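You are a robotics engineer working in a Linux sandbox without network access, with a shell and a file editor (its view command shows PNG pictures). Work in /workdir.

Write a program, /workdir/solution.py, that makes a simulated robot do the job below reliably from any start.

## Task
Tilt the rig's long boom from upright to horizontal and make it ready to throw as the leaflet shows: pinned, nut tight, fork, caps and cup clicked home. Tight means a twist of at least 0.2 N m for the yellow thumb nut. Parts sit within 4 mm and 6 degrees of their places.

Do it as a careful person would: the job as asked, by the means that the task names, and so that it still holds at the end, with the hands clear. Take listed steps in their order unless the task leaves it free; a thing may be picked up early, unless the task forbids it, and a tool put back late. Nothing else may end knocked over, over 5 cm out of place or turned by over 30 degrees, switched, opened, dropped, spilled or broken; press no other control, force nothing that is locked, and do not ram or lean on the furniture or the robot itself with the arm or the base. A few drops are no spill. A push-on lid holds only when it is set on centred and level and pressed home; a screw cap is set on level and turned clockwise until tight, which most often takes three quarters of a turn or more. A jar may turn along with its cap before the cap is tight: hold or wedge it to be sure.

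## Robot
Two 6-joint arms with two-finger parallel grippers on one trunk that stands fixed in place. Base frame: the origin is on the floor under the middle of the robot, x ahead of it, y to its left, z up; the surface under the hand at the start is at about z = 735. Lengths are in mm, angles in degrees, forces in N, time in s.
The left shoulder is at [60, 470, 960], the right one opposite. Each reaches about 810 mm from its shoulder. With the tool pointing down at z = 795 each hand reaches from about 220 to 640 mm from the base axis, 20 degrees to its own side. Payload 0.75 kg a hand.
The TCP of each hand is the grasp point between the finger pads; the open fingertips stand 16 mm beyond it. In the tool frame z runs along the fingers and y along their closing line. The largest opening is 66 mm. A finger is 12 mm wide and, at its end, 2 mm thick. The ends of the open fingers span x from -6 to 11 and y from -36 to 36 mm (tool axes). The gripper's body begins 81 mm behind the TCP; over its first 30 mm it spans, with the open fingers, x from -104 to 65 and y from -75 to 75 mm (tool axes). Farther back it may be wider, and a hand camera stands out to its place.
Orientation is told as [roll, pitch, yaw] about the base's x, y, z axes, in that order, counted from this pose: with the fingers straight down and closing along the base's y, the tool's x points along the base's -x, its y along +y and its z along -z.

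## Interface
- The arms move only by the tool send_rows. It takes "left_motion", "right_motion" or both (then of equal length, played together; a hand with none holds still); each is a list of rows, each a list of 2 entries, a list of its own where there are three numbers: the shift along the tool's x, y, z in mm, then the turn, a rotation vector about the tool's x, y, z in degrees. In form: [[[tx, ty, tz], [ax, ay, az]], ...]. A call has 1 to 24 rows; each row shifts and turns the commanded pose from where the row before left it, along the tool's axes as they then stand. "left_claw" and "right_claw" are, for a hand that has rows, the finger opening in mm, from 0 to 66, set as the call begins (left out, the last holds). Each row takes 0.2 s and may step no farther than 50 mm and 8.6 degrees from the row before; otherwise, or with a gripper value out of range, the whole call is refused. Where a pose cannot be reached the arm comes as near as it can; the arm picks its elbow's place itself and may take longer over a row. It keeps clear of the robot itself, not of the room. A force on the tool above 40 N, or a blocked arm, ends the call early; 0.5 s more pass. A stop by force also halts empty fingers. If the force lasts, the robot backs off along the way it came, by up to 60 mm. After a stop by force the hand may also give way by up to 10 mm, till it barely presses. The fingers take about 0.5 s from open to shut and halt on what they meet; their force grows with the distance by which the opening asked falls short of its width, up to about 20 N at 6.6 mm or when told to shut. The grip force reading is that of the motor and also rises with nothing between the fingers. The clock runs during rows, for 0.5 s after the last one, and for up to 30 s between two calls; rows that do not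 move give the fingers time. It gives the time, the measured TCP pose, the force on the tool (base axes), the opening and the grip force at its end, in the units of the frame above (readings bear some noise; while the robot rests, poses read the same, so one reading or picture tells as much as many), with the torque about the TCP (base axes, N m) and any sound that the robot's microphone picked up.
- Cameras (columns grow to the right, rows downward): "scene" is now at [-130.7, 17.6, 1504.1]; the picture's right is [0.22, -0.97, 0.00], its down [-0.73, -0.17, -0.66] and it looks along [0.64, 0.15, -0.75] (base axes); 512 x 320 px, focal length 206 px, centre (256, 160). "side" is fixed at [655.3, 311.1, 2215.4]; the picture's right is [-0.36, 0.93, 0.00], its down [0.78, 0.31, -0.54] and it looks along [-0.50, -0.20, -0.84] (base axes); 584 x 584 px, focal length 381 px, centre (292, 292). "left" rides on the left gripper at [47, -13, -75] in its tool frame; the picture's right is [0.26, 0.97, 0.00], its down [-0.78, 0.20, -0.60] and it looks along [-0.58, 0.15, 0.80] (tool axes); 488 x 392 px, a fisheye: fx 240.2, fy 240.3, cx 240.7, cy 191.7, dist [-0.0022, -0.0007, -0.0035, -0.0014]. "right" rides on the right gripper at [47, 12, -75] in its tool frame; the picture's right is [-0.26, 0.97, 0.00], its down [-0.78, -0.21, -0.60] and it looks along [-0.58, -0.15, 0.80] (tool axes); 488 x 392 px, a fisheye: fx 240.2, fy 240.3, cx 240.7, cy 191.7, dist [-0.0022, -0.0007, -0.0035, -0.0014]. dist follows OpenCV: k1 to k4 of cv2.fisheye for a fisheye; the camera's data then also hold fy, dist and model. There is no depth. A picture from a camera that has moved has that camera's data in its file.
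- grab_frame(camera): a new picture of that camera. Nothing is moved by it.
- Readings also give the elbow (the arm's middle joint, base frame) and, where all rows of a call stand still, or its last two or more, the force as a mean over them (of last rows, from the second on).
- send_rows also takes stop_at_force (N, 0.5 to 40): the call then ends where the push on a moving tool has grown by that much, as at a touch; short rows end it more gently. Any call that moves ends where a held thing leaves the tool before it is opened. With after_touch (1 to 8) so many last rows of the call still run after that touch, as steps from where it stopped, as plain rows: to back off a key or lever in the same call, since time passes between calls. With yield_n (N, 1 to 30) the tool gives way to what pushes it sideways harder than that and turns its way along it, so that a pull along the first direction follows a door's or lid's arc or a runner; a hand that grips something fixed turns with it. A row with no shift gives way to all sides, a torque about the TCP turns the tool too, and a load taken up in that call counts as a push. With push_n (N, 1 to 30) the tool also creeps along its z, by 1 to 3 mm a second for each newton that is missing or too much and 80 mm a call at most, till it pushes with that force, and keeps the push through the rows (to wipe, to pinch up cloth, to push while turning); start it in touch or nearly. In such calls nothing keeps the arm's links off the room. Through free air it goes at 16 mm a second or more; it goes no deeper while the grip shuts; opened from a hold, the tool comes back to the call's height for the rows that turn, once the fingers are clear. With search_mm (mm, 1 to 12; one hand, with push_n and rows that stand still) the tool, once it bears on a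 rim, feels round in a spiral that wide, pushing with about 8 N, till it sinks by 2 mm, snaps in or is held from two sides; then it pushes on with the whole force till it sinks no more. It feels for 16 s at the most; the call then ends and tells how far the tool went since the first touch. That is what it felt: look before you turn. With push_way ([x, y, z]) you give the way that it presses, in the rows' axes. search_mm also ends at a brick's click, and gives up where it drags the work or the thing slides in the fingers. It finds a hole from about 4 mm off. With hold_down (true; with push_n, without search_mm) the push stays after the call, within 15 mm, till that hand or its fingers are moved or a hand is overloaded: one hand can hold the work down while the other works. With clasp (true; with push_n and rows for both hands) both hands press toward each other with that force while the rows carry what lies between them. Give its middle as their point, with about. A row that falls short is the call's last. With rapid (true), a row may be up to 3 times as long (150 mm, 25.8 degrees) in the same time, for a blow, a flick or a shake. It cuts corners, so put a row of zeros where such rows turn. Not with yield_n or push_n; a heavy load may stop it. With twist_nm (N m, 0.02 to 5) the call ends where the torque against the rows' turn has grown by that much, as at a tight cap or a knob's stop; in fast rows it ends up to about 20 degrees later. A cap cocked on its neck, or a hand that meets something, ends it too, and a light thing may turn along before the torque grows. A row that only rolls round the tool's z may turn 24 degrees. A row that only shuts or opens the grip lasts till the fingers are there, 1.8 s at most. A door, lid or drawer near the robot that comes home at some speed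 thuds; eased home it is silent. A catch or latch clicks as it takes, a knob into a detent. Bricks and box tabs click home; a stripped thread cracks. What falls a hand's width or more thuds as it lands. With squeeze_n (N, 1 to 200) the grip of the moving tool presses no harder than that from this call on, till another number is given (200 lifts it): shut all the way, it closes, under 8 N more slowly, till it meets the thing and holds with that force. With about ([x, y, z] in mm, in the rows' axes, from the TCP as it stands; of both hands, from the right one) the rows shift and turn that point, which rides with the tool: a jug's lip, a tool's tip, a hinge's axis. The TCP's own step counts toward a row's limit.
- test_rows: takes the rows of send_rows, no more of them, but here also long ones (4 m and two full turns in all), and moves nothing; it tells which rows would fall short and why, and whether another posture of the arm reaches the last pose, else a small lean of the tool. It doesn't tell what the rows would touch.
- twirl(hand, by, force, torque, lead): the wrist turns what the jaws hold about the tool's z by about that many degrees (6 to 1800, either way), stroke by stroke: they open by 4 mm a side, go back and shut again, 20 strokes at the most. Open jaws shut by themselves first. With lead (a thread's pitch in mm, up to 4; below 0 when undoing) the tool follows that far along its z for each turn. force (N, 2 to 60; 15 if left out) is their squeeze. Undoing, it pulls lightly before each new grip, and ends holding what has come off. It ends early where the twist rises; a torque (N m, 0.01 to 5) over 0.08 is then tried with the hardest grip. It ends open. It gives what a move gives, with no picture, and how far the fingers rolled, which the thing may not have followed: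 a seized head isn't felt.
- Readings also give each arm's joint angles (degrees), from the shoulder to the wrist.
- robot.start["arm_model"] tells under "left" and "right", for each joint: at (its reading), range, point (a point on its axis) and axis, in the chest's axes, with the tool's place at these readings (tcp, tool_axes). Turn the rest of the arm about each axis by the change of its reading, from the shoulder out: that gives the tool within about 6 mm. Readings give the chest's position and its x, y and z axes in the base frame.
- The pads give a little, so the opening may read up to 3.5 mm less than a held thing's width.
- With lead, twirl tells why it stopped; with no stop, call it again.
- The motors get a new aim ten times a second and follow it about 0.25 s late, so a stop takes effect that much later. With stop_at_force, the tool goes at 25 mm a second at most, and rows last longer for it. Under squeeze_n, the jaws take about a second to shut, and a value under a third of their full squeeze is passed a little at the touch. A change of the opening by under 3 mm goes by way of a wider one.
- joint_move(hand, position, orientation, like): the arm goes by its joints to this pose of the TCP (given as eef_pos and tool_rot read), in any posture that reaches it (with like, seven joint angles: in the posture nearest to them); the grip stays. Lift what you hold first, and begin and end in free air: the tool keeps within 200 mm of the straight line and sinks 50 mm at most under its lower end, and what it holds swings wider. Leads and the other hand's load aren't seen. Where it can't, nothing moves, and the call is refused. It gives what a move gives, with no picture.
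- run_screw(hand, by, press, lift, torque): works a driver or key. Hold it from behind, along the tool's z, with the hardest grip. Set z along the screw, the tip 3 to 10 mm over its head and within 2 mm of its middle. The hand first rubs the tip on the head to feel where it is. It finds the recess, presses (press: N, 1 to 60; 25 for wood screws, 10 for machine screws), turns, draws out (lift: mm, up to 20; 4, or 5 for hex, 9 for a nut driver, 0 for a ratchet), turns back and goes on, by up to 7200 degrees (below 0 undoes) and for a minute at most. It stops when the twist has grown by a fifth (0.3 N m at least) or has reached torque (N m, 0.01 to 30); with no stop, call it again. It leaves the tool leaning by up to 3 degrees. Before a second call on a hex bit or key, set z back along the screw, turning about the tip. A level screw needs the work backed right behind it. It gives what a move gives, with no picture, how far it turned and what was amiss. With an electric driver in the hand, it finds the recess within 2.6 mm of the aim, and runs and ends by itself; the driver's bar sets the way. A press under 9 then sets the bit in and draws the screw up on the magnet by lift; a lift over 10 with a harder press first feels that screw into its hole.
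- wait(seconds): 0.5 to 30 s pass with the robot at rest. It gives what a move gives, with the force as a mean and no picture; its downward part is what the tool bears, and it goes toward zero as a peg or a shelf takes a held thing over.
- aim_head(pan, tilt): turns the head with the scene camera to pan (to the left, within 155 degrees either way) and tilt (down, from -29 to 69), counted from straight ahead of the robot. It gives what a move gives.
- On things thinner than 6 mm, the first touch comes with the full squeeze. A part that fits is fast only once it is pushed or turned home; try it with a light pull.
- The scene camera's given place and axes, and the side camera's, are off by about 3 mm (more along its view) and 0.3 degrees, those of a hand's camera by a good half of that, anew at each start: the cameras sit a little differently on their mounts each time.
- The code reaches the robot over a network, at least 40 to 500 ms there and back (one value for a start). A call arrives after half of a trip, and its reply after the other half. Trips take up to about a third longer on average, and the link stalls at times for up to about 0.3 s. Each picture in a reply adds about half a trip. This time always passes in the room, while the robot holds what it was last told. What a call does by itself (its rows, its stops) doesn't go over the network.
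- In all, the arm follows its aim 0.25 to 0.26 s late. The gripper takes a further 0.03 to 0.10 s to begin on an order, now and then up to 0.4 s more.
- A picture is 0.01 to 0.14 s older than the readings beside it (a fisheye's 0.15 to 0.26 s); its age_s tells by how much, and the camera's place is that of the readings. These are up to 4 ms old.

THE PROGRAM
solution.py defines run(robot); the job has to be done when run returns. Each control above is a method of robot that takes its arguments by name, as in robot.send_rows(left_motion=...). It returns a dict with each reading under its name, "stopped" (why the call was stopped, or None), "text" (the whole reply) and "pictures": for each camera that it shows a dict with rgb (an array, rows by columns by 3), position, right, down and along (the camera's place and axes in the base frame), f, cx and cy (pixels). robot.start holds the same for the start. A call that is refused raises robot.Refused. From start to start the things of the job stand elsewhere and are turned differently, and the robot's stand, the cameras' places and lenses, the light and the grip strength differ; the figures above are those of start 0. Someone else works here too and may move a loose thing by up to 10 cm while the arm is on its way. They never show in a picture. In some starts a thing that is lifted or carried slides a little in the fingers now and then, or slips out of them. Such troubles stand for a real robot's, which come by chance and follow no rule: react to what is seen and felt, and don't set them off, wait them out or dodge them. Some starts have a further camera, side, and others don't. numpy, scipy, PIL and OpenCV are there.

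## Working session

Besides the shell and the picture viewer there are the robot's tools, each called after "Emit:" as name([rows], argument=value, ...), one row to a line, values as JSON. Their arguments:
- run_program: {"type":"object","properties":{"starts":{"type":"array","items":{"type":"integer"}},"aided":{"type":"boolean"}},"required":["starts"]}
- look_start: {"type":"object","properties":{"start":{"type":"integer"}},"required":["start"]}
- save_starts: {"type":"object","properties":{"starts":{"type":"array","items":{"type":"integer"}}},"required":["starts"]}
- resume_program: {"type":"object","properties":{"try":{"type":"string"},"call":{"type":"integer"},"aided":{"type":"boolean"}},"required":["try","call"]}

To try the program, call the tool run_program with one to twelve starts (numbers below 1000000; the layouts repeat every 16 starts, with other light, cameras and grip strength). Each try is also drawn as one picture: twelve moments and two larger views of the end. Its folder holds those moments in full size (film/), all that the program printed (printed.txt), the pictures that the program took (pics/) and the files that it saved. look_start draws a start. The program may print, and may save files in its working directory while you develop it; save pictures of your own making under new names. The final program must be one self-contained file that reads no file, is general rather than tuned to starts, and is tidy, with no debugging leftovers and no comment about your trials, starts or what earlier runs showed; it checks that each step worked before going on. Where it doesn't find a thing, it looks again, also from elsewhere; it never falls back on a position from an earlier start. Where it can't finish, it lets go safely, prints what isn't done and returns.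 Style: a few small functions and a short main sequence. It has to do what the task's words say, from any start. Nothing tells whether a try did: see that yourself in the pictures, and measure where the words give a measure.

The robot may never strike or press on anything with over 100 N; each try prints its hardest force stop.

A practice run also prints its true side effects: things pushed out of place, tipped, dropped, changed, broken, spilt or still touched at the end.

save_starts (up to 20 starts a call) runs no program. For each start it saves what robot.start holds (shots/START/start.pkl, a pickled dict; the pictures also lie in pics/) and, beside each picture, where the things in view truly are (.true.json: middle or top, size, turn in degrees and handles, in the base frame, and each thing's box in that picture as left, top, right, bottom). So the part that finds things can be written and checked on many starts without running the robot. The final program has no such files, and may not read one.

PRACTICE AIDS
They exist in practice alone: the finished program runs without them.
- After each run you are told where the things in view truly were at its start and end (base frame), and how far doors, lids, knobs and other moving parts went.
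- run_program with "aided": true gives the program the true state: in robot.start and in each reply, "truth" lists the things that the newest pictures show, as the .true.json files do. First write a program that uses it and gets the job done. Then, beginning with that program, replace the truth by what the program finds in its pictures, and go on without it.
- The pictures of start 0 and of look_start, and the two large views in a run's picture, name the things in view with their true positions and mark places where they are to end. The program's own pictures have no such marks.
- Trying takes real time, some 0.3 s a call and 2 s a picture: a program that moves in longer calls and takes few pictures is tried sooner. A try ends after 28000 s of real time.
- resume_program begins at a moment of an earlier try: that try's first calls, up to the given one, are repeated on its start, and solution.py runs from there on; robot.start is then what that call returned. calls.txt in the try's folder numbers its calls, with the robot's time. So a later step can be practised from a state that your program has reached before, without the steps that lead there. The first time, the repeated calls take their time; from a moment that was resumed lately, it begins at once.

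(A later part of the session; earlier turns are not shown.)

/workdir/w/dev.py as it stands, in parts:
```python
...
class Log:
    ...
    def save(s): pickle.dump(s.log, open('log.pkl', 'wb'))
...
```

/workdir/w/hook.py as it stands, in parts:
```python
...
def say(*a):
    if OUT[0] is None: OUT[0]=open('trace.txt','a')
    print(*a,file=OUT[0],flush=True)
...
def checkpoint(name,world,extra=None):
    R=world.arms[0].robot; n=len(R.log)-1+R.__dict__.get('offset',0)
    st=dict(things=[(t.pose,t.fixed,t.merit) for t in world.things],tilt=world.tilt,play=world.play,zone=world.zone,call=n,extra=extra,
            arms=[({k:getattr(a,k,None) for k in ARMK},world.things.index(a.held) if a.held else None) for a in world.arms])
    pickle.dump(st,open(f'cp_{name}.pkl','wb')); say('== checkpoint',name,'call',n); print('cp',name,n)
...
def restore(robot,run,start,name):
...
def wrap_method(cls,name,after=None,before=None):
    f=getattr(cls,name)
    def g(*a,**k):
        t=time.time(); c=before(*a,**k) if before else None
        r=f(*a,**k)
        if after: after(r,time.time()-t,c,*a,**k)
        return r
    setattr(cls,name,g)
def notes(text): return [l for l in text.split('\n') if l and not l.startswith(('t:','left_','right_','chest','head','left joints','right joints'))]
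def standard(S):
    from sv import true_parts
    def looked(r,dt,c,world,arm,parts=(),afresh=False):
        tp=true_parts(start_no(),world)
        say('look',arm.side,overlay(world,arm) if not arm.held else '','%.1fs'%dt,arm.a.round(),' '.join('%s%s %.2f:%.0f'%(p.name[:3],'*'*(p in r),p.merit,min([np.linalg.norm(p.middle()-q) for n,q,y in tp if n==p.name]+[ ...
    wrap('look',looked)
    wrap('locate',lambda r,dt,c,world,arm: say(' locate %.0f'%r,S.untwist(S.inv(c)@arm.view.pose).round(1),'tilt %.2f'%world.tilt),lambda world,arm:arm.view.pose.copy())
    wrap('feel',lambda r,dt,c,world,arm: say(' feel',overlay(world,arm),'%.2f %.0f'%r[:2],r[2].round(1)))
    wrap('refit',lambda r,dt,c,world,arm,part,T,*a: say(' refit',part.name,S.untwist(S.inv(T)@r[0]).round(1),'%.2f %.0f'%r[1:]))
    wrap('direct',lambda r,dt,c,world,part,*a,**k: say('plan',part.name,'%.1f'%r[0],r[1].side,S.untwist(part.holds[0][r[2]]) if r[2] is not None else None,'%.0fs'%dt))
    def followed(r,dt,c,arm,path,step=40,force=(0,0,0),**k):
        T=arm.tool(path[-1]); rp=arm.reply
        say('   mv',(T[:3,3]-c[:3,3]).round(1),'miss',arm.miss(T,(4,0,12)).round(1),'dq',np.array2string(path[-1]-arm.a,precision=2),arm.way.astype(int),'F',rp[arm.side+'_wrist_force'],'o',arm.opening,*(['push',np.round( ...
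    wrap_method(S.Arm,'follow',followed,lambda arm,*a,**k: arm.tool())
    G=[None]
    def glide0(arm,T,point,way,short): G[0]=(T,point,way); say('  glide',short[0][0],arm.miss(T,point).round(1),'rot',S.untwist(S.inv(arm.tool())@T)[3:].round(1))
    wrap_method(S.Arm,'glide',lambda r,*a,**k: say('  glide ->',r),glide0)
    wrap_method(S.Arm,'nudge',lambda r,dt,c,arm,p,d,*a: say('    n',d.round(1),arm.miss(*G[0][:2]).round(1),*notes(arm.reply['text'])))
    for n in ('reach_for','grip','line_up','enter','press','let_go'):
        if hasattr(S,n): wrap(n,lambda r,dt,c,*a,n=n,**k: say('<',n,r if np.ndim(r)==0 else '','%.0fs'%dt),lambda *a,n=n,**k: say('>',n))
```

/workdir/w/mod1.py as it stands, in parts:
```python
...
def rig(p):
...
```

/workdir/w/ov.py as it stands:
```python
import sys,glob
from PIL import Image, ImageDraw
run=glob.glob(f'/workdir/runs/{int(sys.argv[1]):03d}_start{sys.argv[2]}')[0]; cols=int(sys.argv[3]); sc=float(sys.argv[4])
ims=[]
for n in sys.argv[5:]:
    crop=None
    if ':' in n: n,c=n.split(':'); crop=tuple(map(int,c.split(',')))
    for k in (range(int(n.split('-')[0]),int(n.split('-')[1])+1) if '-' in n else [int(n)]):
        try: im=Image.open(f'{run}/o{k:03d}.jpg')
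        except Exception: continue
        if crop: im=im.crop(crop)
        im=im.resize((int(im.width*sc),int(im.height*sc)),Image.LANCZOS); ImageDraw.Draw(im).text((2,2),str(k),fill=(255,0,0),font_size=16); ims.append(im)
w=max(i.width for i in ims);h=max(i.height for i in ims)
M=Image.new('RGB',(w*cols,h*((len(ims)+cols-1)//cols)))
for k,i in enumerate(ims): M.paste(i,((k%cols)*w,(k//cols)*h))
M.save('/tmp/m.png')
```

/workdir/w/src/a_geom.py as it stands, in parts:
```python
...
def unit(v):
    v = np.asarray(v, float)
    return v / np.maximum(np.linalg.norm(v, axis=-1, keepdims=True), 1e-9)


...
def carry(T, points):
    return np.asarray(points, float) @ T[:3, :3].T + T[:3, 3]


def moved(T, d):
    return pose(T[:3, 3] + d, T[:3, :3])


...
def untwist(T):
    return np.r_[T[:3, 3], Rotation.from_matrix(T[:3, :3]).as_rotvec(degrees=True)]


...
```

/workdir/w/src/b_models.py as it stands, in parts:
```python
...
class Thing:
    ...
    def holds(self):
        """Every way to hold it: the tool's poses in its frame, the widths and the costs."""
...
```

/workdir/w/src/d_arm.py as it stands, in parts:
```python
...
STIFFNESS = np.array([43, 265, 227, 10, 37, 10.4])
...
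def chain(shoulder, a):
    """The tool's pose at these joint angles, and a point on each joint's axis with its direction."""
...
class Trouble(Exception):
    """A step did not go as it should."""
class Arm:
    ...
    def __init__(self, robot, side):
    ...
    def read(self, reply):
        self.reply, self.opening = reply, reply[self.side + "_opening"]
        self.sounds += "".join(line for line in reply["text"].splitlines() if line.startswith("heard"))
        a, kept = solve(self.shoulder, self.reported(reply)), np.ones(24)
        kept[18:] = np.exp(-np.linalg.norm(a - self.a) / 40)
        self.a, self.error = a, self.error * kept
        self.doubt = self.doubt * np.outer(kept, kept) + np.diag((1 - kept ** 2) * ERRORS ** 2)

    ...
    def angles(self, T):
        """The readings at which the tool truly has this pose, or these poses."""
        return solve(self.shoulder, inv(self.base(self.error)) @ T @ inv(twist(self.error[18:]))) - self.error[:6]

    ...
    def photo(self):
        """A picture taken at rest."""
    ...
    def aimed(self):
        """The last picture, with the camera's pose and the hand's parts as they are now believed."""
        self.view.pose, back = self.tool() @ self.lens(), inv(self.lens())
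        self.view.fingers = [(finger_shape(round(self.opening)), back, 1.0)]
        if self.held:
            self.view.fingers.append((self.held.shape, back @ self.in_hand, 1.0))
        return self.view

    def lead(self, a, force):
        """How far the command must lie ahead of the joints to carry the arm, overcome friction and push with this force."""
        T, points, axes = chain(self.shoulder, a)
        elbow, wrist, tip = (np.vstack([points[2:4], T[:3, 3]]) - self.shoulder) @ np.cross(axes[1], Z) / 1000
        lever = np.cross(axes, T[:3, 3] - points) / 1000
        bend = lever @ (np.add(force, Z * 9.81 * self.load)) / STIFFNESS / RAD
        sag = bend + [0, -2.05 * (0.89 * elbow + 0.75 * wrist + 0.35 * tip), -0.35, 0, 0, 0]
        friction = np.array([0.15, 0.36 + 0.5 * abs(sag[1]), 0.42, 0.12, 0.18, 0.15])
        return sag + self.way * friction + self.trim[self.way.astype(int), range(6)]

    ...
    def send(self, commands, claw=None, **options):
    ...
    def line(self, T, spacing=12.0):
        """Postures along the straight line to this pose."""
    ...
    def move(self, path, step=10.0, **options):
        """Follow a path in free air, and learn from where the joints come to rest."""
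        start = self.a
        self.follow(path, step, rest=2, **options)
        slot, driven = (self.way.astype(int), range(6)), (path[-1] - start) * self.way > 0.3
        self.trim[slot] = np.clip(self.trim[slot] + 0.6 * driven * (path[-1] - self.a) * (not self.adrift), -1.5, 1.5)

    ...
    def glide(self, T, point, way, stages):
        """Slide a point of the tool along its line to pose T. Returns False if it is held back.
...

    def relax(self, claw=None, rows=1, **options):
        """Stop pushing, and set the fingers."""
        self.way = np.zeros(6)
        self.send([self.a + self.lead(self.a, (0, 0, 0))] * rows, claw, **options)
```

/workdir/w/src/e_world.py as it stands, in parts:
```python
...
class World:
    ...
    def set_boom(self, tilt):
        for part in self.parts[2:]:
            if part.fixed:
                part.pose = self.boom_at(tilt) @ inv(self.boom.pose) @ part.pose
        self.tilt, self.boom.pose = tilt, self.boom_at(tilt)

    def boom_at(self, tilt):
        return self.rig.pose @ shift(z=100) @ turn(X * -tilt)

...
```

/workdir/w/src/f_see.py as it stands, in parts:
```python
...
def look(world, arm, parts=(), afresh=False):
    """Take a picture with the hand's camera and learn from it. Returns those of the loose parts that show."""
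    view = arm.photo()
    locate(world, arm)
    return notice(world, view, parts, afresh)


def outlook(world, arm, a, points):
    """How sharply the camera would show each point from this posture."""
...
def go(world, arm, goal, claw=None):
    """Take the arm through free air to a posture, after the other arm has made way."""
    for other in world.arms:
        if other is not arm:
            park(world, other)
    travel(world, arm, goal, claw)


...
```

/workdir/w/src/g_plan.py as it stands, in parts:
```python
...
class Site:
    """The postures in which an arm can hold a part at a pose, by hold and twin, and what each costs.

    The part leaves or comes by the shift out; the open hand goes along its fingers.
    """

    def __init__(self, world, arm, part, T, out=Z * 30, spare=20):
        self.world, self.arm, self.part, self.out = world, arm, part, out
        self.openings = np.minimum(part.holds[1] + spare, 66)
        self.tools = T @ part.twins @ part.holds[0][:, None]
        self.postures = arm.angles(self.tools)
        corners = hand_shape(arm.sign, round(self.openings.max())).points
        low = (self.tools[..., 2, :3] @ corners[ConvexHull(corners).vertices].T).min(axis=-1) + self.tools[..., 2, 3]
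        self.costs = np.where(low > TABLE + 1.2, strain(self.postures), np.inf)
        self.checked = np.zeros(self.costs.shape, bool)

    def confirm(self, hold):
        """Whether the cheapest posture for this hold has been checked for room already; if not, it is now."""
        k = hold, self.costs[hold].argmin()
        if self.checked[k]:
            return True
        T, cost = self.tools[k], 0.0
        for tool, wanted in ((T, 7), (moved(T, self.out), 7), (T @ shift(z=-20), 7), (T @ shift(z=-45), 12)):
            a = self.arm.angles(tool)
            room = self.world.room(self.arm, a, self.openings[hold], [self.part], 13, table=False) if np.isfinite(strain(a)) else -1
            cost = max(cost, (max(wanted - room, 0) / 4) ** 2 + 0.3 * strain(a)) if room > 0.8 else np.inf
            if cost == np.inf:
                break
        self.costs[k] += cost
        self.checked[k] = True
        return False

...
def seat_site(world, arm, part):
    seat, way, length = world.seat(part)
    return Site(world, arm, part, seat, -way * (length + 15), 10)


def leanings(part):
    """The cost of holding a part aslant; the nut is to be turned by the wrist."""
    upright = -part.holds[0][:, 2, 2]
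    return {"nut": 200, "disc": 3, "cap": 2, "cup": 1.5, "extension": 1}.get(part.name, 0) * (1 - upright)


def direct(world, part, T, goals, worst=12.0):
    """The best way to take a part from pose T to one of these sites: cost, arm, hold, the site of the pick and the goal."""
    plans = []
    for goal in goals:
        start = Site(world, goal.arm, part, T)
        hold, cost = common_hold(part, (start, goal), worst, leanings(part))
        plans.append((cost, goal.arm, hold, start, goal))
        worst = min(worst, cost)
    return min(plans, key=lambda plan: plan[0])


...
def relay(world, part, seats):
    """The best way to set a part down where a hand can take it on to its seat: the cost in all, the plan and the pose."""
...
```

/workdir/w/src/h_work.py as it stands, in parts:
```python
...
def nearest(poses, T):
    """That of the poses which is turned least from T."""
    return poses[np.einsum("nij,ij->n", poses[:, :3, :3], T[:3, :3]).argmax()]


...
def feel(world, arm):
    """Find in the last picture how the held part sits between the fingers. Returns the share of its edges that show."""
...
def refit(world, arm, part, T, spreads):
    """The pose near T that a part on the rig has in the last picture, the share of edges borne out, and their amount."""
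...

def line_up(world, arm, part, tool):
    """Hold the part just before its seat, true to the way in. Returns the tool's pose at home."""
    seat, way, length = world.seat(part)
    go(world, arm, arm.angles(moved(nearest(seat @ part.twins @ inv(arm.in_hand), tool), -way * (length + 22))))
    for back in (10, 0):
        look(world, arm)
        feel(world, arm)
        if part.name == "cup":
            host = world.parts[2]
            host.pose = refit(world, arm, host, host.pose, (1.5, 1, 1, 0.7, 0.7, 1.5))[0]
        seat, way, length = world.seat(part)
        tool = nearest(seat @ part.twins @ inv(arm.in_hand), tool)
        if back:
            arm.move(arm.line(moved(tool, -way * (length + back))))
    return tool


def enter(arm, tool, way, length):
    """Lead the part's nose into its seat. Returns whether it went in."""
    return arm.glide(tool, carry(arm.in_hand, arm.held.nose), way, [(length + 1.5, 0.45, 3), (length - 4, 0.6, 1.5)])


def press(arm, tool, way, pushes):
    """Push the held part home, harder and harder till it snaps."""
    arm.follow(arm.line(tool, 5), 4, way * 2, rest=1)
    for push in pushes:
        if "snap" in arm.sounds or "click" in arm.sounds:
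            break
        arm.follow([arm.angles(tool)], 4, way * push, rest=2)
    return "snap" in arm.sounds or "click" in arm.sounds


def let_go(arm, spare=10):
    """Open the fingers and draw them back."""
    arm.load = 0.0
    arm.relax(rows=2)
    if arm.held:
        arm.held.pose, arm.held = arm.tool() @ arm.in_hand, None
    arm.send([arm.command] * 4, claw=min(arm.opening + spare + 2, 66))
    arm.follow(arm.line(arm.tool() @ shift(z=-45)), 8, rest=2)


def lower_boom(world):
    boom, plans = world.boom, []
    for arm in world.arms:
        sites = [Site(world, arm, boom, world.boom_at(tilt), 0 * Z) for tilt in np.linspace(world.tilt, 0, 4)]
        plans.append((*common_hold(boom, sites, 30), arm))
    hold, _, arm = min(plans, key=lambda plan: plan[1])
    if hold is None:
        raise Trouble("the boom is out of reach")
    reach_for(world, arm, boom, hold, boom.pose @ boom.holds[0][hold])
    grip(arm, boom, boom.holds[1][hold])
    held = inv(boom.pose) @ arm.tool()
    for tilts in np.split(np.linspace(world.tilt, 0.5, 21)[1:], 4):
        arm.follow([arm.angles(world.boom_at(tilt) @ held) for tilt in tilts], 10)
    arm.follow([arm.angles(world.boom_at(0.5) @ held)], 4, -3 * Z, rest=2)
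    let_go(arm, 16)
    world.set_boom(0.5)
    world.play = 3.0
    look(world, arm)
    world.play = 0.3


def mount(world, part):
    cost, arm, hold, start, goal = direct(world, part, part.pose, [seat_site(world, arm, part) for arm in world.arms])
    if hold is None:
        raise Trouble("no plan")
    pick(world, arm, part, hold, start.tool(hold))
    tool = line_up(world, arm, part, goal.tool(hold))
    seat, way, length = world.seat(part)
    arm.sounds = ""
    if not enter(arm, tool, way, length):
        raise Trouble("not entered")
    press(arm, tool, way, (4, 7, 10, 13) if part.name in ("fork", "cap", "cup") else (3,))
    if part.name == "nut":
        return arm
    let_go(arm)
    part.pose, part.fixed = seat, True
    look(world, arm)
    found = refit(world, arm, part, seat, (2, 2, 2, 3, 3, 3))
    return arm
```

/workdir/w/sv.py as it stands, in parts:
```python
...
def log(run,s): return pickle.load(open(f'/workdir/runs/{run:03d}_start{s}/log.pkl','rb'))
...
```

```bash
cd /workdir; sed -n '/##### fork/,$p' runs/015_start0/trace.txt | grep -v '^ locate' | awk '/> reach_for/{skip=1} /< reach_for/{skip=0} !skip' | sed 's/ dq \[[^]]*\] \[[^]]*\]//; s/  */ /g' | cut -c1-150
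```

```text
##### fork
plan fork 0.1 right [ 0. -6.5 80.6 -100.8 -100.8 -41.8] 0s
< reach_for None 23s
> grip
< grip None 3s
 mv [-0. 0. 30.] miss [1.2 0.1 1. ] F [2.8, 1.2, -4.7] o 31.8
> line_up
 mv [-31.1 147.9 14.9] miss [0.8 0.2 2.4] F [-9.4, -6.6, 1.9] o 31.8
look right 3.7s [ 32. 49. 64. 52. 52. 101.] 
 feel 8 0.65 106 [-0.2 0.1 0.9 -0.5 0.3 -0.8]
 mv [ 0.3 0.1 -8.6] miss [-0.9 -0.5 -2.5] F [0.7, -0.2, 2.8] o 31.8
look right 4.1s [ 32. 49. 64. 53. 52. 100.] 
 feel 9 0.65 102 [-0.2 -0.1 1. -0.2 0.4 -0.5]
< line_up 16s
> enter
 glide 12.5 [ -0.5 -1.1 -23. ] rot [-0. -0.5 -0.3]
 n [-0.4 -0.8 -3. ] [ -0.5 -1. -20.2]
 n [-0.4 -0.8 -3. ] [ -0.1 0.2 -16.3]
 n [-0.1 0.1 -2.3] [ -0.3 0.1 -14.7]
 n [-0.2 0.1 -1.3] [ -0.5 -0.1 -13. ]
 n [-0.4 -0.1 -1.5] [-0.1 0.6 -9.9]
 n [-0.1 0.5 -1.5] [ 0.5 0.2 -8.9]
 n [ 0.4 0.2 -1.2] [ 0. -0.2 -8.1]
 n [ 0. -0.1 -1.2] [-0.5 -0.6 -6.5]
 n [-0.4 -0.5 -0.3] [ 0.2 0.2 -3.8]
 glide -> True
< enter True 15s
> press
 mv [-0.6 0.6 -3.7] miss [ 0.7 -0.4 0.7] F [-0.1, -0.3, 5.5] o 31.8 push [ 0. 0. -2.]
 mv [ 0.7 -0.4 0.6] miss [0.6 0.4 1.3] F [4.1, 7.7, 3.0] o 31.8 push [ 0. 0. -4.] heard: snap
< press True 5s
> let_go
 mv [ 0.1 -31.1 32.5] miss [ 0.5 -0.5 1.4] F [10.6, 6.2, -3.4] o 43.5
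< let_go None 6s
look right 10 2.9s [30. 45. 70. 52. 52. 96.] 
 refit fork [-0.5 2.3 -1.8 1.4 0.3 -0.5] 0.70 74
== checkpoint p0 call 58
< reach_for None 20s
> grip
< grip None 2s
 mv [ 0.1 -30.5 -26.1] miss [-0.1 -2.7 -3.1] F [8.4, 6.0, 0.2] o 15.6
 mv [ -0.1 -26.3 -35.5] miss [-0.2 -2.6 -5.1] F [2.4, 3.0, 0.5] o 15.6
 mv [ -0.2 -17.9 -42.2] miss [-0.3 -1.6 -5.6] F [-1.5, -0.6, 3.7] o 15.6
 mv [ -0.3 -7.7 -45.3] miss [-0.1 -0.4 -4.5] F [-11.4, -4.6, 5.8] o 15.6
 mv [-0.1 -0.4 -4.5] miss [ 0.2 -0. -0.7] F [-2.2, 1.4, 5.4] o 15.6 push [-0. -0. -3.]
> let_go
 mv [ 0. -45. 0.9] miss [-0.2 1.3 0.7] F [8.3, 2.7, -7.1] o 33.9
< let_go None 5s
look right 13 3.8s [ 15. 56. 85. 104. 80. -138.] 
== checkpoint boom call 81
##### pin
plan pin 0.7 right [ -8. 0. -10. 0. 15. 0.] 0s
< reach_for None 31s
> grip
< grip None 3s
 mv [-0. 0. 30.] miss [-0.1 0.6 -0.5] F [-0.9, 0.1, -4.7] o 17.1
> line_up
 mv [-111.4 317. 71.8] miss [ 1.3 -0.1 1.3] F [-7.9, -9.2, 0.5] o 17.1
look right 4.5s [ 55. 44. 63. -12. 66. -115.] 
 feel 16 0.78 50 [-0.2 -0. 0.4 -0.1 -1. 0.1]
 mv [12.9 -0.2 1.3] miss [-0.5 -1. 0.8] F [-3.7, -5.4, 1.9] o 17.1
look right 3.9s [ 54. 45. 61. -12. 65. -116.] 
 feel 17 0.79 50 [-0.5 -0.1 0.9 -0. -0. 0.2]
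< line_up 31s
> enter
 glide 41.5 [49.5 -1.4 0.4] rot [-0.3 -0.8 -0. ]
 n [ 3. -1.1 0.3] [47.7 -0.5 0.4]
 n [ 3. -0.4 0.3] [45.4 1.1 0.5]
 n [2.3 0.9 0.4] [43.3 0.2 0.6]
 n [1.2 0.2 0.5] [41.4 -0.4 -0.4]
 n [ 0.3 -0.3 -0.3] [41.3 -0.4 -0.4]
 n [ 0.3 -0.3 -0.3] [41.2 -0.4 -0.4]
 n [ 0.3 -0.3 -0.3] [41.1 -0.5 -0.3]
 n [ 0.3 -0.4 -0.3] [41.9 1.3 2.1]
 n [0.3 1. 1.7] [40.5 -0. -2.3]
 n [ 0.3 0. -1.8] [40. -0.7 -0.8]
 n [ 0.3 -0.5 -0.6] [39.3 -0.6 -0.6]
 n [ 1.5 -0.4 -0.5] [39.3 -0.8 -0.4]
 n [ 1.5 -0.6 -0.3] [39.2 -0.9 -0.3]
 n [ 1.5 -0. 0. ] [34.8 -0.1 1.5]
 n [ 0.3 -0. 1.2] [35. 0.5 0.8]
 glide -> True
< enter True 23s
> press
 mv [35.2 0.4 1.5] miss [-0.7 0.7 1.6] F [-20.6, -14.6, -1.3] o 16.8 push [ 2. -0. 0.]
 mv [-0.7 0.7 1.6] miss [-2.2 0.9 -1.7] F [-15.8, -5.5, -5.3] o 16.8 push [ 3. -0. 0.] heard: pop
< press False 8s
> let_go
 mv [-12.4 0.1 43.2] miss [ 0.2 -0.6 2.3] F [-0.4, 0.6, -4.7] o 29.0
< let_go None 5s
look right 18 5.4s [ 51. 50. 43. -10. 78. -123.] 
 refit pin [ 0.2 -1. -0.1 -1.1 1.5 0.8] 0.88 36
== checkpoint p1 call 128
##### extension
plan extension 0.4 right [ 0. -49.2 17.5 127.3 127.3 -0. ] 0s
< reach_for None 22s
> grip
< grip None 2s
 mv [ 0. 0. 30.] miss [-0.6 -1.1 0.8] F [-0.6, 0.2, -6.4] o 17.1
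> line_up
 mv [180.8 67. 120.5] miss [-0.1 1.6 1. ] F [-14.9, -10.5, -2.0] o 17.1
look right 3.7s [ 37. 52. 38. 2. 91. 132.] 
 feel 21 0.60 179 [-1. -0.2 0.9 -1.1 0.1 -0. ]
 mv [ 0.1 2.3 -10. ] miss [-1.2 -0.4 -0.1] F [-13.7, -10.3, -1.5] o 17.1
look right 3.9s [ 37. 54. 35. 2. 93. 132.] 
 feel 22 0.61 178 [-1. -0.2 0.9 -1.7 0. -0.1]
< line_up 25s
> enter
 glide 19.9 [ -1.5 -1.1 -28.7] rot [ 0.8 0.1 -0. ]
 n [-1.2 -0.5 -3. ] [ -0.1 0.2 -25.3]
 n [-0.1 0.4 -3. ] [ 1.3 -1.9 -22.8]
 n [ 1.1 -1.2 -0.3] [ -0.3 -0.4 -21.7]
 n [-0.3 -0. -1.2] [ -0.1 -0.2 -20.7]
 n [-0.1 0.1 -1.2] [ -0.2 -0.2 -19.5]
 n [-0.2 0.1 -1.5] [ -0.4 -0.4 -19.3]
 n [-0.3 -0.1 -1.5] [ -0.4 -0.4 -19. ]
 n [-0. -0. -1.5] [ -0.6 -0.4 -18.8]
 n [-0. -0. -1.5] [ -0.9 -1.1 -17.7]
 n [-0.7 -0.7 -1.5] [ 0.3 -0.3 -15. ]
 n [ 0.3 -0.1 -1.2] [ 0.3 -0.4 -14.7]
 glide -> True
< enter True 18s
> press
 mv [ 0.4 -0.5 -14.9] miss [ 0.3 -0.2 2. ] F [-10.5, -7.7, 2.1] o 17.1 push [-0. -0. -2.]
 mv [ 0.2 -0.2 1.9] miss [-0. -0.3 0.7] F [6.2, 6.4, -1.2] o 17.1 push [-0. -0. -3.] heard: snap
< press True 7s
> let_go
 mv [ 1.3 0.5 45. ] miss [-0.7 0.3 -1.2] F [-12.3, -10.7, -2.4] o 28.8
< let_go None 7s
look right 23 4.0s [ 37. 58. 24. 3. 101. 131.] 
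 refit extension [ 0.1 -0.2 5.9 3.9 2.9 0.7] 0.44 176
== checkpoint p2 call 169
##### cap
plan cap 2.6 left [ 12.2 0. 14.2 -0. -135. -0. ] 0s
< reach_for None 27s
> grip
< grip None 3s
 mv [ 0. -0. 30.] miss [ 0.6 -1. -1.7] F [8.3, -1.4, -5.0] o 14.4
> line_up
 mv [ 93.3 -322.6 115.7] miss [-0.7 -0.3 -2.2] F [3.1, -2.0, 3.4] o 14.3
look left 6.9s [ -43. 52. 49. -36. 44. -132.] 
 feel 26 0.72 20 [ 0.6 -0.2 0. 0.3 2.3 0.3]
 mv [ 0.5 -0.3 -13. ] miss [-1.6 0.2 -3.3] F [-12.1, 12.2, -0.2] o 14.3
look left 5.3s [ -43. 54. 45. -33. 46. -134.] 
 feel 27 0.81 20 [ 0.6 -0.1 -0.1 -0. 2.3 -0.1]
< line_up 32s
> enter
 glide 9.8 [ -1.5 0.6 -22.4] rot [ 0.2 -0.5 0.1]
 n [-1.2 0.5 -3. ] [ -0.3 0.3 -20. ]
 n [-0.3 0.3 -3. ] [ 0.3 0.3 -16.6]
 n [ 0.3 0.3 -3. ] [ 1.7 -0.1 -11.4]
 n [ 1.4 -0. -0.3] [ 0.8 0.2 -10.8]
 n [ 0.6 0.2 -0.3] [ -0.5 0. -10.9]
 n [-0.4 0.1 -1.2] [ 0.1 -0.5 -7.6]
 n [ 0. -0.4 -1.5] [-0.2 -0.6 -7.5]
 n [-0.2 -0.5 -1.5] [-0.4 -0.4 -7.5]
 n [-0. -0. -1.5] [ 0. -0.7 -3.6]
 n [ 0. -0.5 -0.3] [ 0. -0.5 -3.5]
 glide -> True
< enter True 20s
> press
 mv [-0.1 -0.7 -3.5] miss [-1. 0.6 -1.5] F [-18.3, 17.5, 3.8] o 14.3 push [-0. -0. -2.]
 mv [-1. 0.6 -1.5] miss [-0.1 -1. -1.7] F [13.7, -13.6, 2.3] o 14.3 push [-0. -0. -4.]
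 mv [-0.1 -0.9 -1.7] miss [ 0.1 -1.3 -1.4] F [-10.1, 6.1, 5.9] o 14.3 push [-0. -0. -7.]
 mv [ 0.1 -1.1 -1.6] miss [-0.1 -1.4 1.1] F [-1.3, -4.7, 10.9] o 14.3 push [ -0. -0. -10.] heard: snap
< press True 13s
> let_go
 mv [-8.3 28.5 33.8] miss [-2.1 -0.8 -0.2] F [13.4, -10.9, -1.2] o 26.0
< let_go None 8s
look left 28 3.0s [ -42. 46. 58. -33. 43. -130.] 
 refit cap [-0.1 -0.1 -1. 0.2 -0.2 0. ] 0.86 16
== checkpoint p3 call 213
##### cap
plan cap 3.4 left [ -6.2 0. 20.2 0. 135. 0. ] 0s
< reach_for None 27s
> grip
< grip None 3s
 mv [-0. 0. 30.] miss [-1.5 0.9 -0.5] F [7.1, -2.1, -5.4] o 13.8
> line_up
 mv [ 118.2 -310.5 116.1] miss [ 1.2 -0.1 -0.2] F [-10.1, 10.3, 0.6] o 13.8
look left 3.8s [-49. 59. 34. -14. 44. 15.] 
 feel 31 0.78 19 [-0.6 0.2 3. 0.2 5.5 -0.3]
 mv [ -0.9 3.4 -11.6] miss [ 1.2 -1. 2.2] F [12.4, -13.5, -1.3] o 13.8
look left 3.6s [-49. 54. 49. -20. 29. 21.] 
 feel 32 0.79 19 [-0.5 0.2 2.8 0. 4.7 -0.1]
< line_up 28s
> enter
 glide 9.8 [ 0.9 -1. -15.8] rot [-0. 0.4 0.2]
 n [ 0.7 -0.9 -3. ] [ 0.2 0.3 -16. ]
 n [ 0. 0. -3.] [ 1.5 -0.2 -11.4]
 n [ 1.2 -0.2 -0.3] [ 1.6 0.2 -11.5]
 n [ 1.3 0.2 -0.3] [ 0.4 -0. -12. ]
 n [ 0.3 -0. -1.3] [ -0.3 -0.2 -11.5]
 n [-0.2 -0.2 -1.2] [ -1.8 1. -15.1]
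 glide -> False
< enter False 12s
```

```bash
cd /workdir/w; python ov.py 15 0 3 0.55 13 17 18 22 23 27 28 31 32; cat > /tmp/b.py <<'E'
from sv import *
L=log(15,0)
for i,(n,k,r) in list(enumerate(L))[-14:]:
    if 't' in r: print(i,n,r['t'],np.array(r['left_joint angles']),np.array(r['left_eef_pos']),np.array(r['left_wrist_force']),r['left_opening'],np.round(np.sum([x[0] for x in k.get('left_motion',[[[0,0,0]]])],0),1))
E
python - < /tmp/b.py
```

```text
227 send_rows 399.3 [  18.1   36.6    0.   105.6   57.6   59.1 -137.2] [396.2 207.8 791.1] [ 7.1 -2.1 -5.4] 13.8 [-31.2   1.3 -28. ]
228 send_rows 405.2 [ 52.6  41.7   0.   58.3  10.7  39.4 -13.5] [448.1 -76.6 942.9] [-8.5 10.  -0.8] 13.8 [-310.9   42.3   36. ]
229 send_rows 407.3 [ 49.   59.2   0.   33.9  14.1  44.  -14.8] [509.8 -98.1 903.7] [-10.1  10.3   0.6] 13.8 [-7.9 47.7 59.1]
230 wait 408.4 [ 49.   59.2   0.   33.9  14.1  44.  -14.9] [509.9 -98.1 903.6] [-3.4  3.6 -0.1] 13.8 [0 0 0]
232 send_rows 411.4 [ 48.8  54.2   0.   49.2  19.8  28.8 -21.5] [509.7 -92.6 889.7] [ 12.4 -13.5  -1.3] 13.8 [ -7.1   2.4 -13. ]
233 wait 412.5 [ 48.8  54.1   0.   49.2  19.8  28.8 -21.5] [509.7 -92.4 889.9] [ 12.5 -12.6  -2. ] 13.8 [0 0 0]
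235 send_rows 413.9 [ 48.8  54.1   0.   49.7  20.1  27.5 -21.8] [510.3 -93.4 889.9] [ 9.8 -9.7 -0.2] 13.8 [ 7.  -2.4  5.9]
236 send_rows 414.9 [ 48.9  54.1   0.   50.7  20.7  26.7 -22.4] [509.2 -92.8 885.3] [ 11.  -10.6  -1.2] 13.8 [ 4.7 -0.2  3.1]
237 send_rows 415.9 [ 48.8  54.    0.   50.9  21.7  26.3 -23.7] [509.1 -93.1 885.3] [ 8.4 -8.7 -1.6] 13.8 [3.5 3.5 2.3]
238 send_rows 416.9 [ 48.7  54.    0.   50.9  22.1  26.  -24.2] [510.3 -92.8 885.8] [ 5.  -5.6  0.6] 13.8 [2.4 1.2 1.8]
239 send_rows 418.0 [ 48.7  54.    0.   51.2  22.2  25.5 -24.3] [511.  -92.5 885.2] [ 5.6 -7.   1.8] 13.8 [ 2.6 -0.7  1.9]
240 send_rows 419.0 [ 48.7  54.    0.   50.6  21.7  25.6 -23.7] [512.4 -93.6 888.7] [-8.   8.   0.3] 13.8 [-1.  -1.3  1.8]
```

View /tmp/m.png

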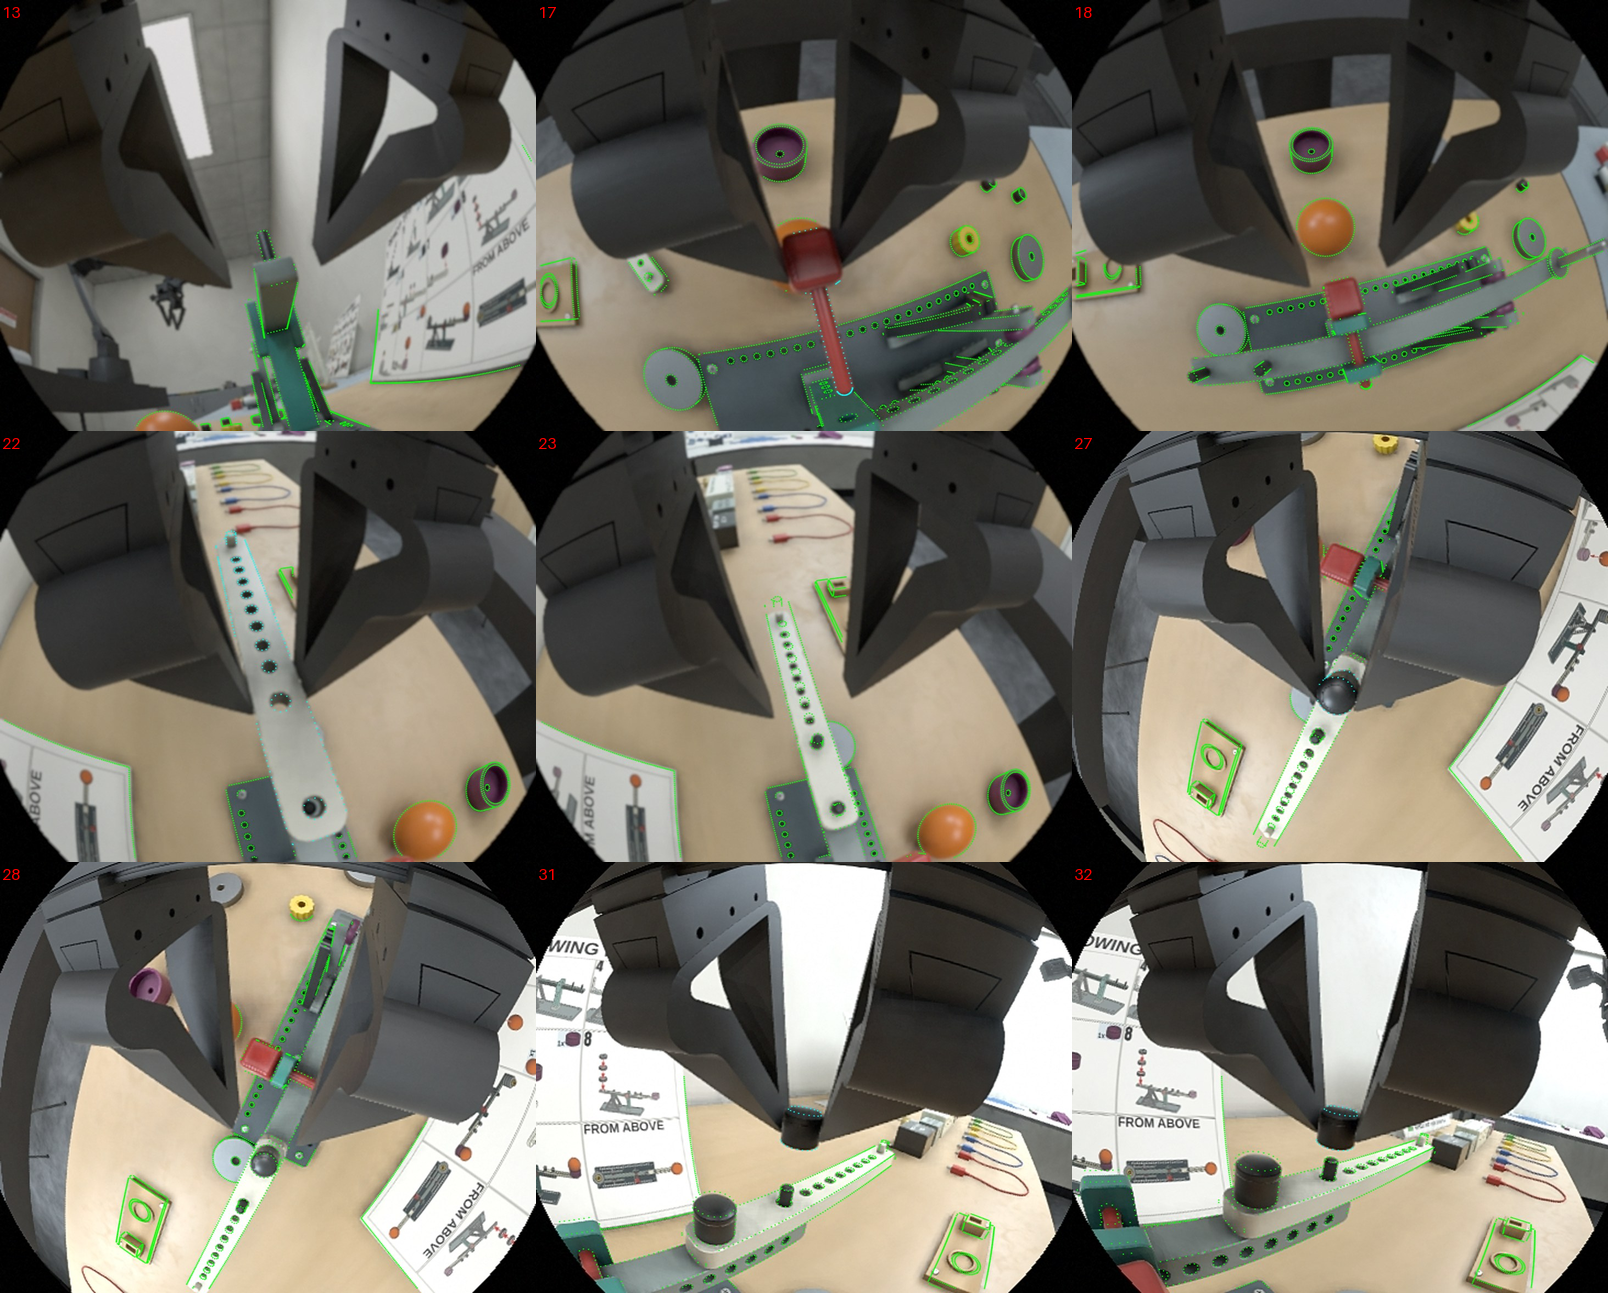

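```bash
cd /workdir/w/src; python - <<'E'
s=open('d_arm.py').read()
s=s.replace('''        T, points, axes = chain(self.shoulder, a)
        elbow, wrist, tip = (np.vstack([points[2:4], T[:3, 3]]) - self.shoulder) @ np.cross(axes[1], Z) / 1000
        lever = np.cross(axes, T[:3, 3] - points) / 1000
        bend = lever @ (np.add(force, Z * 9.81 * self.load)) / STIFFNESS / RAD
        sag = bend + [0,''','''        T, points, axes = chain(self.shoulder, a)
        elbow, wrist, tip = (np.vstack([points[2:4], T[:3, 3]]) - self.shoulder) @ np.cross(axes[1], Z) / 1000
        sag = self.bend(a, np.add(force, Z * 9.81 * self.load)) + [0,''')
s=s.replace('''    def lead(self, a, force):''','''    def bend(self, a, force):
        """How far the joints give under a force at the fingertips."""
        T, points, axes = chain(self.shoulder, a)
        return np.cross(axes, carry(T, (PAD, 0, 12)) - points) @ force / 1000 / STIFFNESS / RAD

    def lead(self, a, force):''')
s=s.replace('''    def relax(self''','''    def shove(self, force):
        """Push harder by this force than now."""
        self.send([self.command + self.bend(self.a, force) * share for share in (0.5, 1, 1)])

    def relax(self''')
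open('d_arm.py','w').write(s)
s=open('g_plan.py').read()
a=s.index('def leanings'); b=s.index('def direct')
s=s[:a]+'''def leanings(part):
    """The cost of each hold at the seat: the camera should look along the way in, and the nut is turned by the wrist."""
    tools = part.holds[0]
    sight = unit(part.nose - (tools @ (47, 0, -75, 1))[:, :3])
    askew = 1 - sight[:, 0 if part.name == "pin" else 2] ** 2
    return askew * (0.6 if part.name in ("fork", "pin", "ball") else 2) + (1 + tools[:, 2, 2]) * {"nut": 200, "disc": 3}.get(part.name, 1)


'''+s[b:]
s=s.replace('''    def __init__(self, world, arm, part, T, out=Z * 30, spare=20):
        self.world, self.arm, self.part, self.out = world, arm, part, out
''','''    def __init__(self, world, arm, part, T, out=Z * 30, spare=20, marks=None):
        self.world, self.arm, self.part, self.out, self.marks = world, arm, part, out, marks
''')
s=s.replace('''        self.costs[k] += cost
''','''        if self.marks is not None and cost < np.inf:
            cost += max(1.5 - 5 * outlook(self.world, self.arm, self.arm.angles(moved(T, self.out)), self.marks).mean(), 0)
        self.costs[k] += cost
''')
s=s.replace("-way * (length + 15), 10)","-way * (length + 24), 10, carry(world.rig.pose, world.rig.shape.points[::25]))")
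s=s.replace("    The part leaves or comes by the shift out; the open hand goes along its fingers.\n","    The part leaves or comes by the shift out; the open hand goes along its fingers. The camera should show the marks.\n")
open('g_plan.py','w').write(s)
s=open('h_work.py').read()
a=s.index('def line_up'); b=s.index('def let_go')
s=s[:a]+'''def line_up(world, arm, part, tool):
    """Hold the part just before its seat, true to the way in and with the joints set going that way. Returns the tool's pose at home."""
    seat, way, length = world.seat(part)
    go(world, arm, arm.angles(moved(nearest(seat @ part.twins @ inv(arm.in_hand), tool), -way * (length + 20))))
    for tried in range(4):
        look(world, arm)
        feel(world, arm)
        if part.name == "cup":
            host = world.parts[2]
            host.pose = refit(world, arm, host, host.pose, (1.5, 1, 1, 0.7, 0.7, 1.5))[0]
        seat, way, length = world.seat(part)
        tool = nearest(seat @ part.twins @ inv(arm.in_hand), tool)
        miss = arm.miss(tool, carry(arm.in_hand, part.nose))
        if tried and np.linalg.norm(untwist(inv(arm.tool()) @ tool)[3:]) < 1.3 + 0.3 * tried and np.linalg.norm(np.cross(miss, way)) < 2 + tried:
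            break
        arm.move(arm.line(moved(tool, -way * (length + 22))))
        arm.move(arm.line(moved(tool, -way * (length + 10))))
    return tool


def enter(arm, tool, way, length):
    """Lead the part's nose into its seat, and on till it is nearly home. Returns how far short it stays."""
    nose = carry(arm.in_hand, arm.held.nose)
    if arm.glide(tool, nose, way, [(length + 1.5, 0.45, 3), (length - 4, 0.6, 1.5)]):
        miss = arm.miss(tool, nose)
        arm.glide(moved(tool, way * (miss @ way) - miss), nose, way, [(1.5, 3, 4)])
    return arm.miss(tool, nose) @ way


def press(arm, way, most):
    """Push harder and harder till something snaps."""
    for _ in range(0, most, 2):
        if "snap" not in arm.sounds:
            arm.shove(way * 2)
    return "snap" in arm.sounds


'''+s[b:]
s=s.replace('''    if not enter(arm, tool, way, length):
        raise Trouble("not entered")
    press(arm, tool, way, (4, 7, 10, 13) if part.name in ("fork", "cap", "cup") else (3,))
    if part.name == "nut":
        return arm
''','''    if enter(arm, tool, way, length) > 4 and part.name != "nut":
        raise Trouble("not entered")
    if part.name == "nut":
        return arm
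    if part.name != "pin":
        press(arm, way, 14 if part.name in ("fork", "cap", "cup") else 2)
''')
s=s.replace("np.linspace(world.tilt, 0.5, 21)","np.linspace(world.tilt, 0, 21)").replace("world.boom_at(0.5)","world.boom_at(0)").replace("set_boom(0.5)","set_boom(0)")
open('h_work.py','w').write(s)
s=open('../hook.py').read()
s=s.replace("    for n in ('reach_for'","    wrap_method(S.Arm,'shove',lambda r,dt,c,arm,f: say('    s',arm.miss(*G[0][:2]).round(1),arm.reply[arm.side+'_wrist_force'],*notes(arm.reply['text'])))\n    for n in ('reach_for'")
open('../hook.py','w').write(s)
E
cat > /workdir/w/tr.sh <<'E'
#!/bin/bash
# tr.sh RUN START [from-pattern] : compact trace
f=$(printf "/workdir/runs/%03d_start%s/trace.txt" $1 $2)
sed -n "/${3:-.}/,/${4:-ZZZZ}/p" $f | grep -v '^ locate' | awk '/> reach_for/{skip=1} /< reach_for/{skip=0} !skip' | sed 's/ dq \[[^]]*\] \[[^]]*\]//; s/  */ /g; s/^ n \[[^]]*\] / n/' | awk '/^ [ns] ?\[/{printf "%s", $0; p=1; next} {if(p)print ""; p=0; print}' | grep -v '^> \|^< grip\|^< let_go\|^< line_up' | cut -c1-${W:-400}
E
chmod +x /workdir/w/tr.sh
cat > /workdir/solution.py <<'E'
import sys; sys.path[:0]=['/workdir/w','/workdir/w/src']
from hook import *
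import h_work as S
standard(S)
def run(robot):
    robot=Log(robot)
    try:
        world,_=restore(robot,15,0,'p3')
        for a in world.arms: a.photo()
        for k,part in list(enumerate(world.parts))[4:10]:
            say('#####',part.name)
            S.mount(world,part); checkpoint(f'p{k}',world)
    except S.Trouble as e: print('trouble',e)
    finally: robot.save()
E
cd /workdir/w; cat > /tmp/b.py <<'E'
from hook import *
import h_work as S
from sv import *
W,_=restore(None,15,0,'p3')
for a in W.arms: a.aimed()
for p in W.parts[4:]:
    t=time.time(); seats=[seat_site(W,a,p) for a in W.arms]
    c,arm,h,s,g=direct(W,p,p.pose,seats)
    print(p.name,'%.1f'%c,arm.side,h is not None and (untwist(p.holds[0][h]),arm.angles(g.tool(h)).round()),'%.0fs'%(time.time()-t))
    if c>2: r=relay(W,p,seats); print('  relay %.1f'%r[0],'%.0fs'%(time.time()-t))
    p.pose=W.seat(p)[0]; p.fixed=True
E
python - < /tmp/b.py
```

```text
cap 5.2 left (array([  12.2,    0. ,   14.2,   -0. , -135. ,   -0. ]), array([-57.,  63.,  34.,  24.,  45., 139.])) 0s
  relay 2.0 3s
cup 0.9 right (array([   5.4,    0. ,   17.7,   -0. , -165. ,   -0. ]), array([ 35.,  43.,  62., -12.,  82., -62.])) 3s
disc 0.5 left (array([   7.,    0.,   17.,   -0., -165.,   -0.]), array([-29.,  47.,  55., -19.,  78., -87.])) 0s
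disc 0.7 left (array([   7.,    0.,   17.,   -0., -165.,   -0.]), array([ -29.,   43.,   61.,  -19.,   73., -101.])) 1s
disc inf left False 0s
  relay inf 1s
nut 5.7 left (array([  4.2,   0. ,  20.5,   0. , 180. ,   0. ]), array([-35.,  47.,  46.,  -3.,  87., -21.])) 1s
  relay 1.3 3s
ball 0.8 right (array([  4.2,   0. ,   9. ,   0. , 180. ,   0. ]), array([  29.,   36.,   67.,    2.,   78., -131.])) 3s
```

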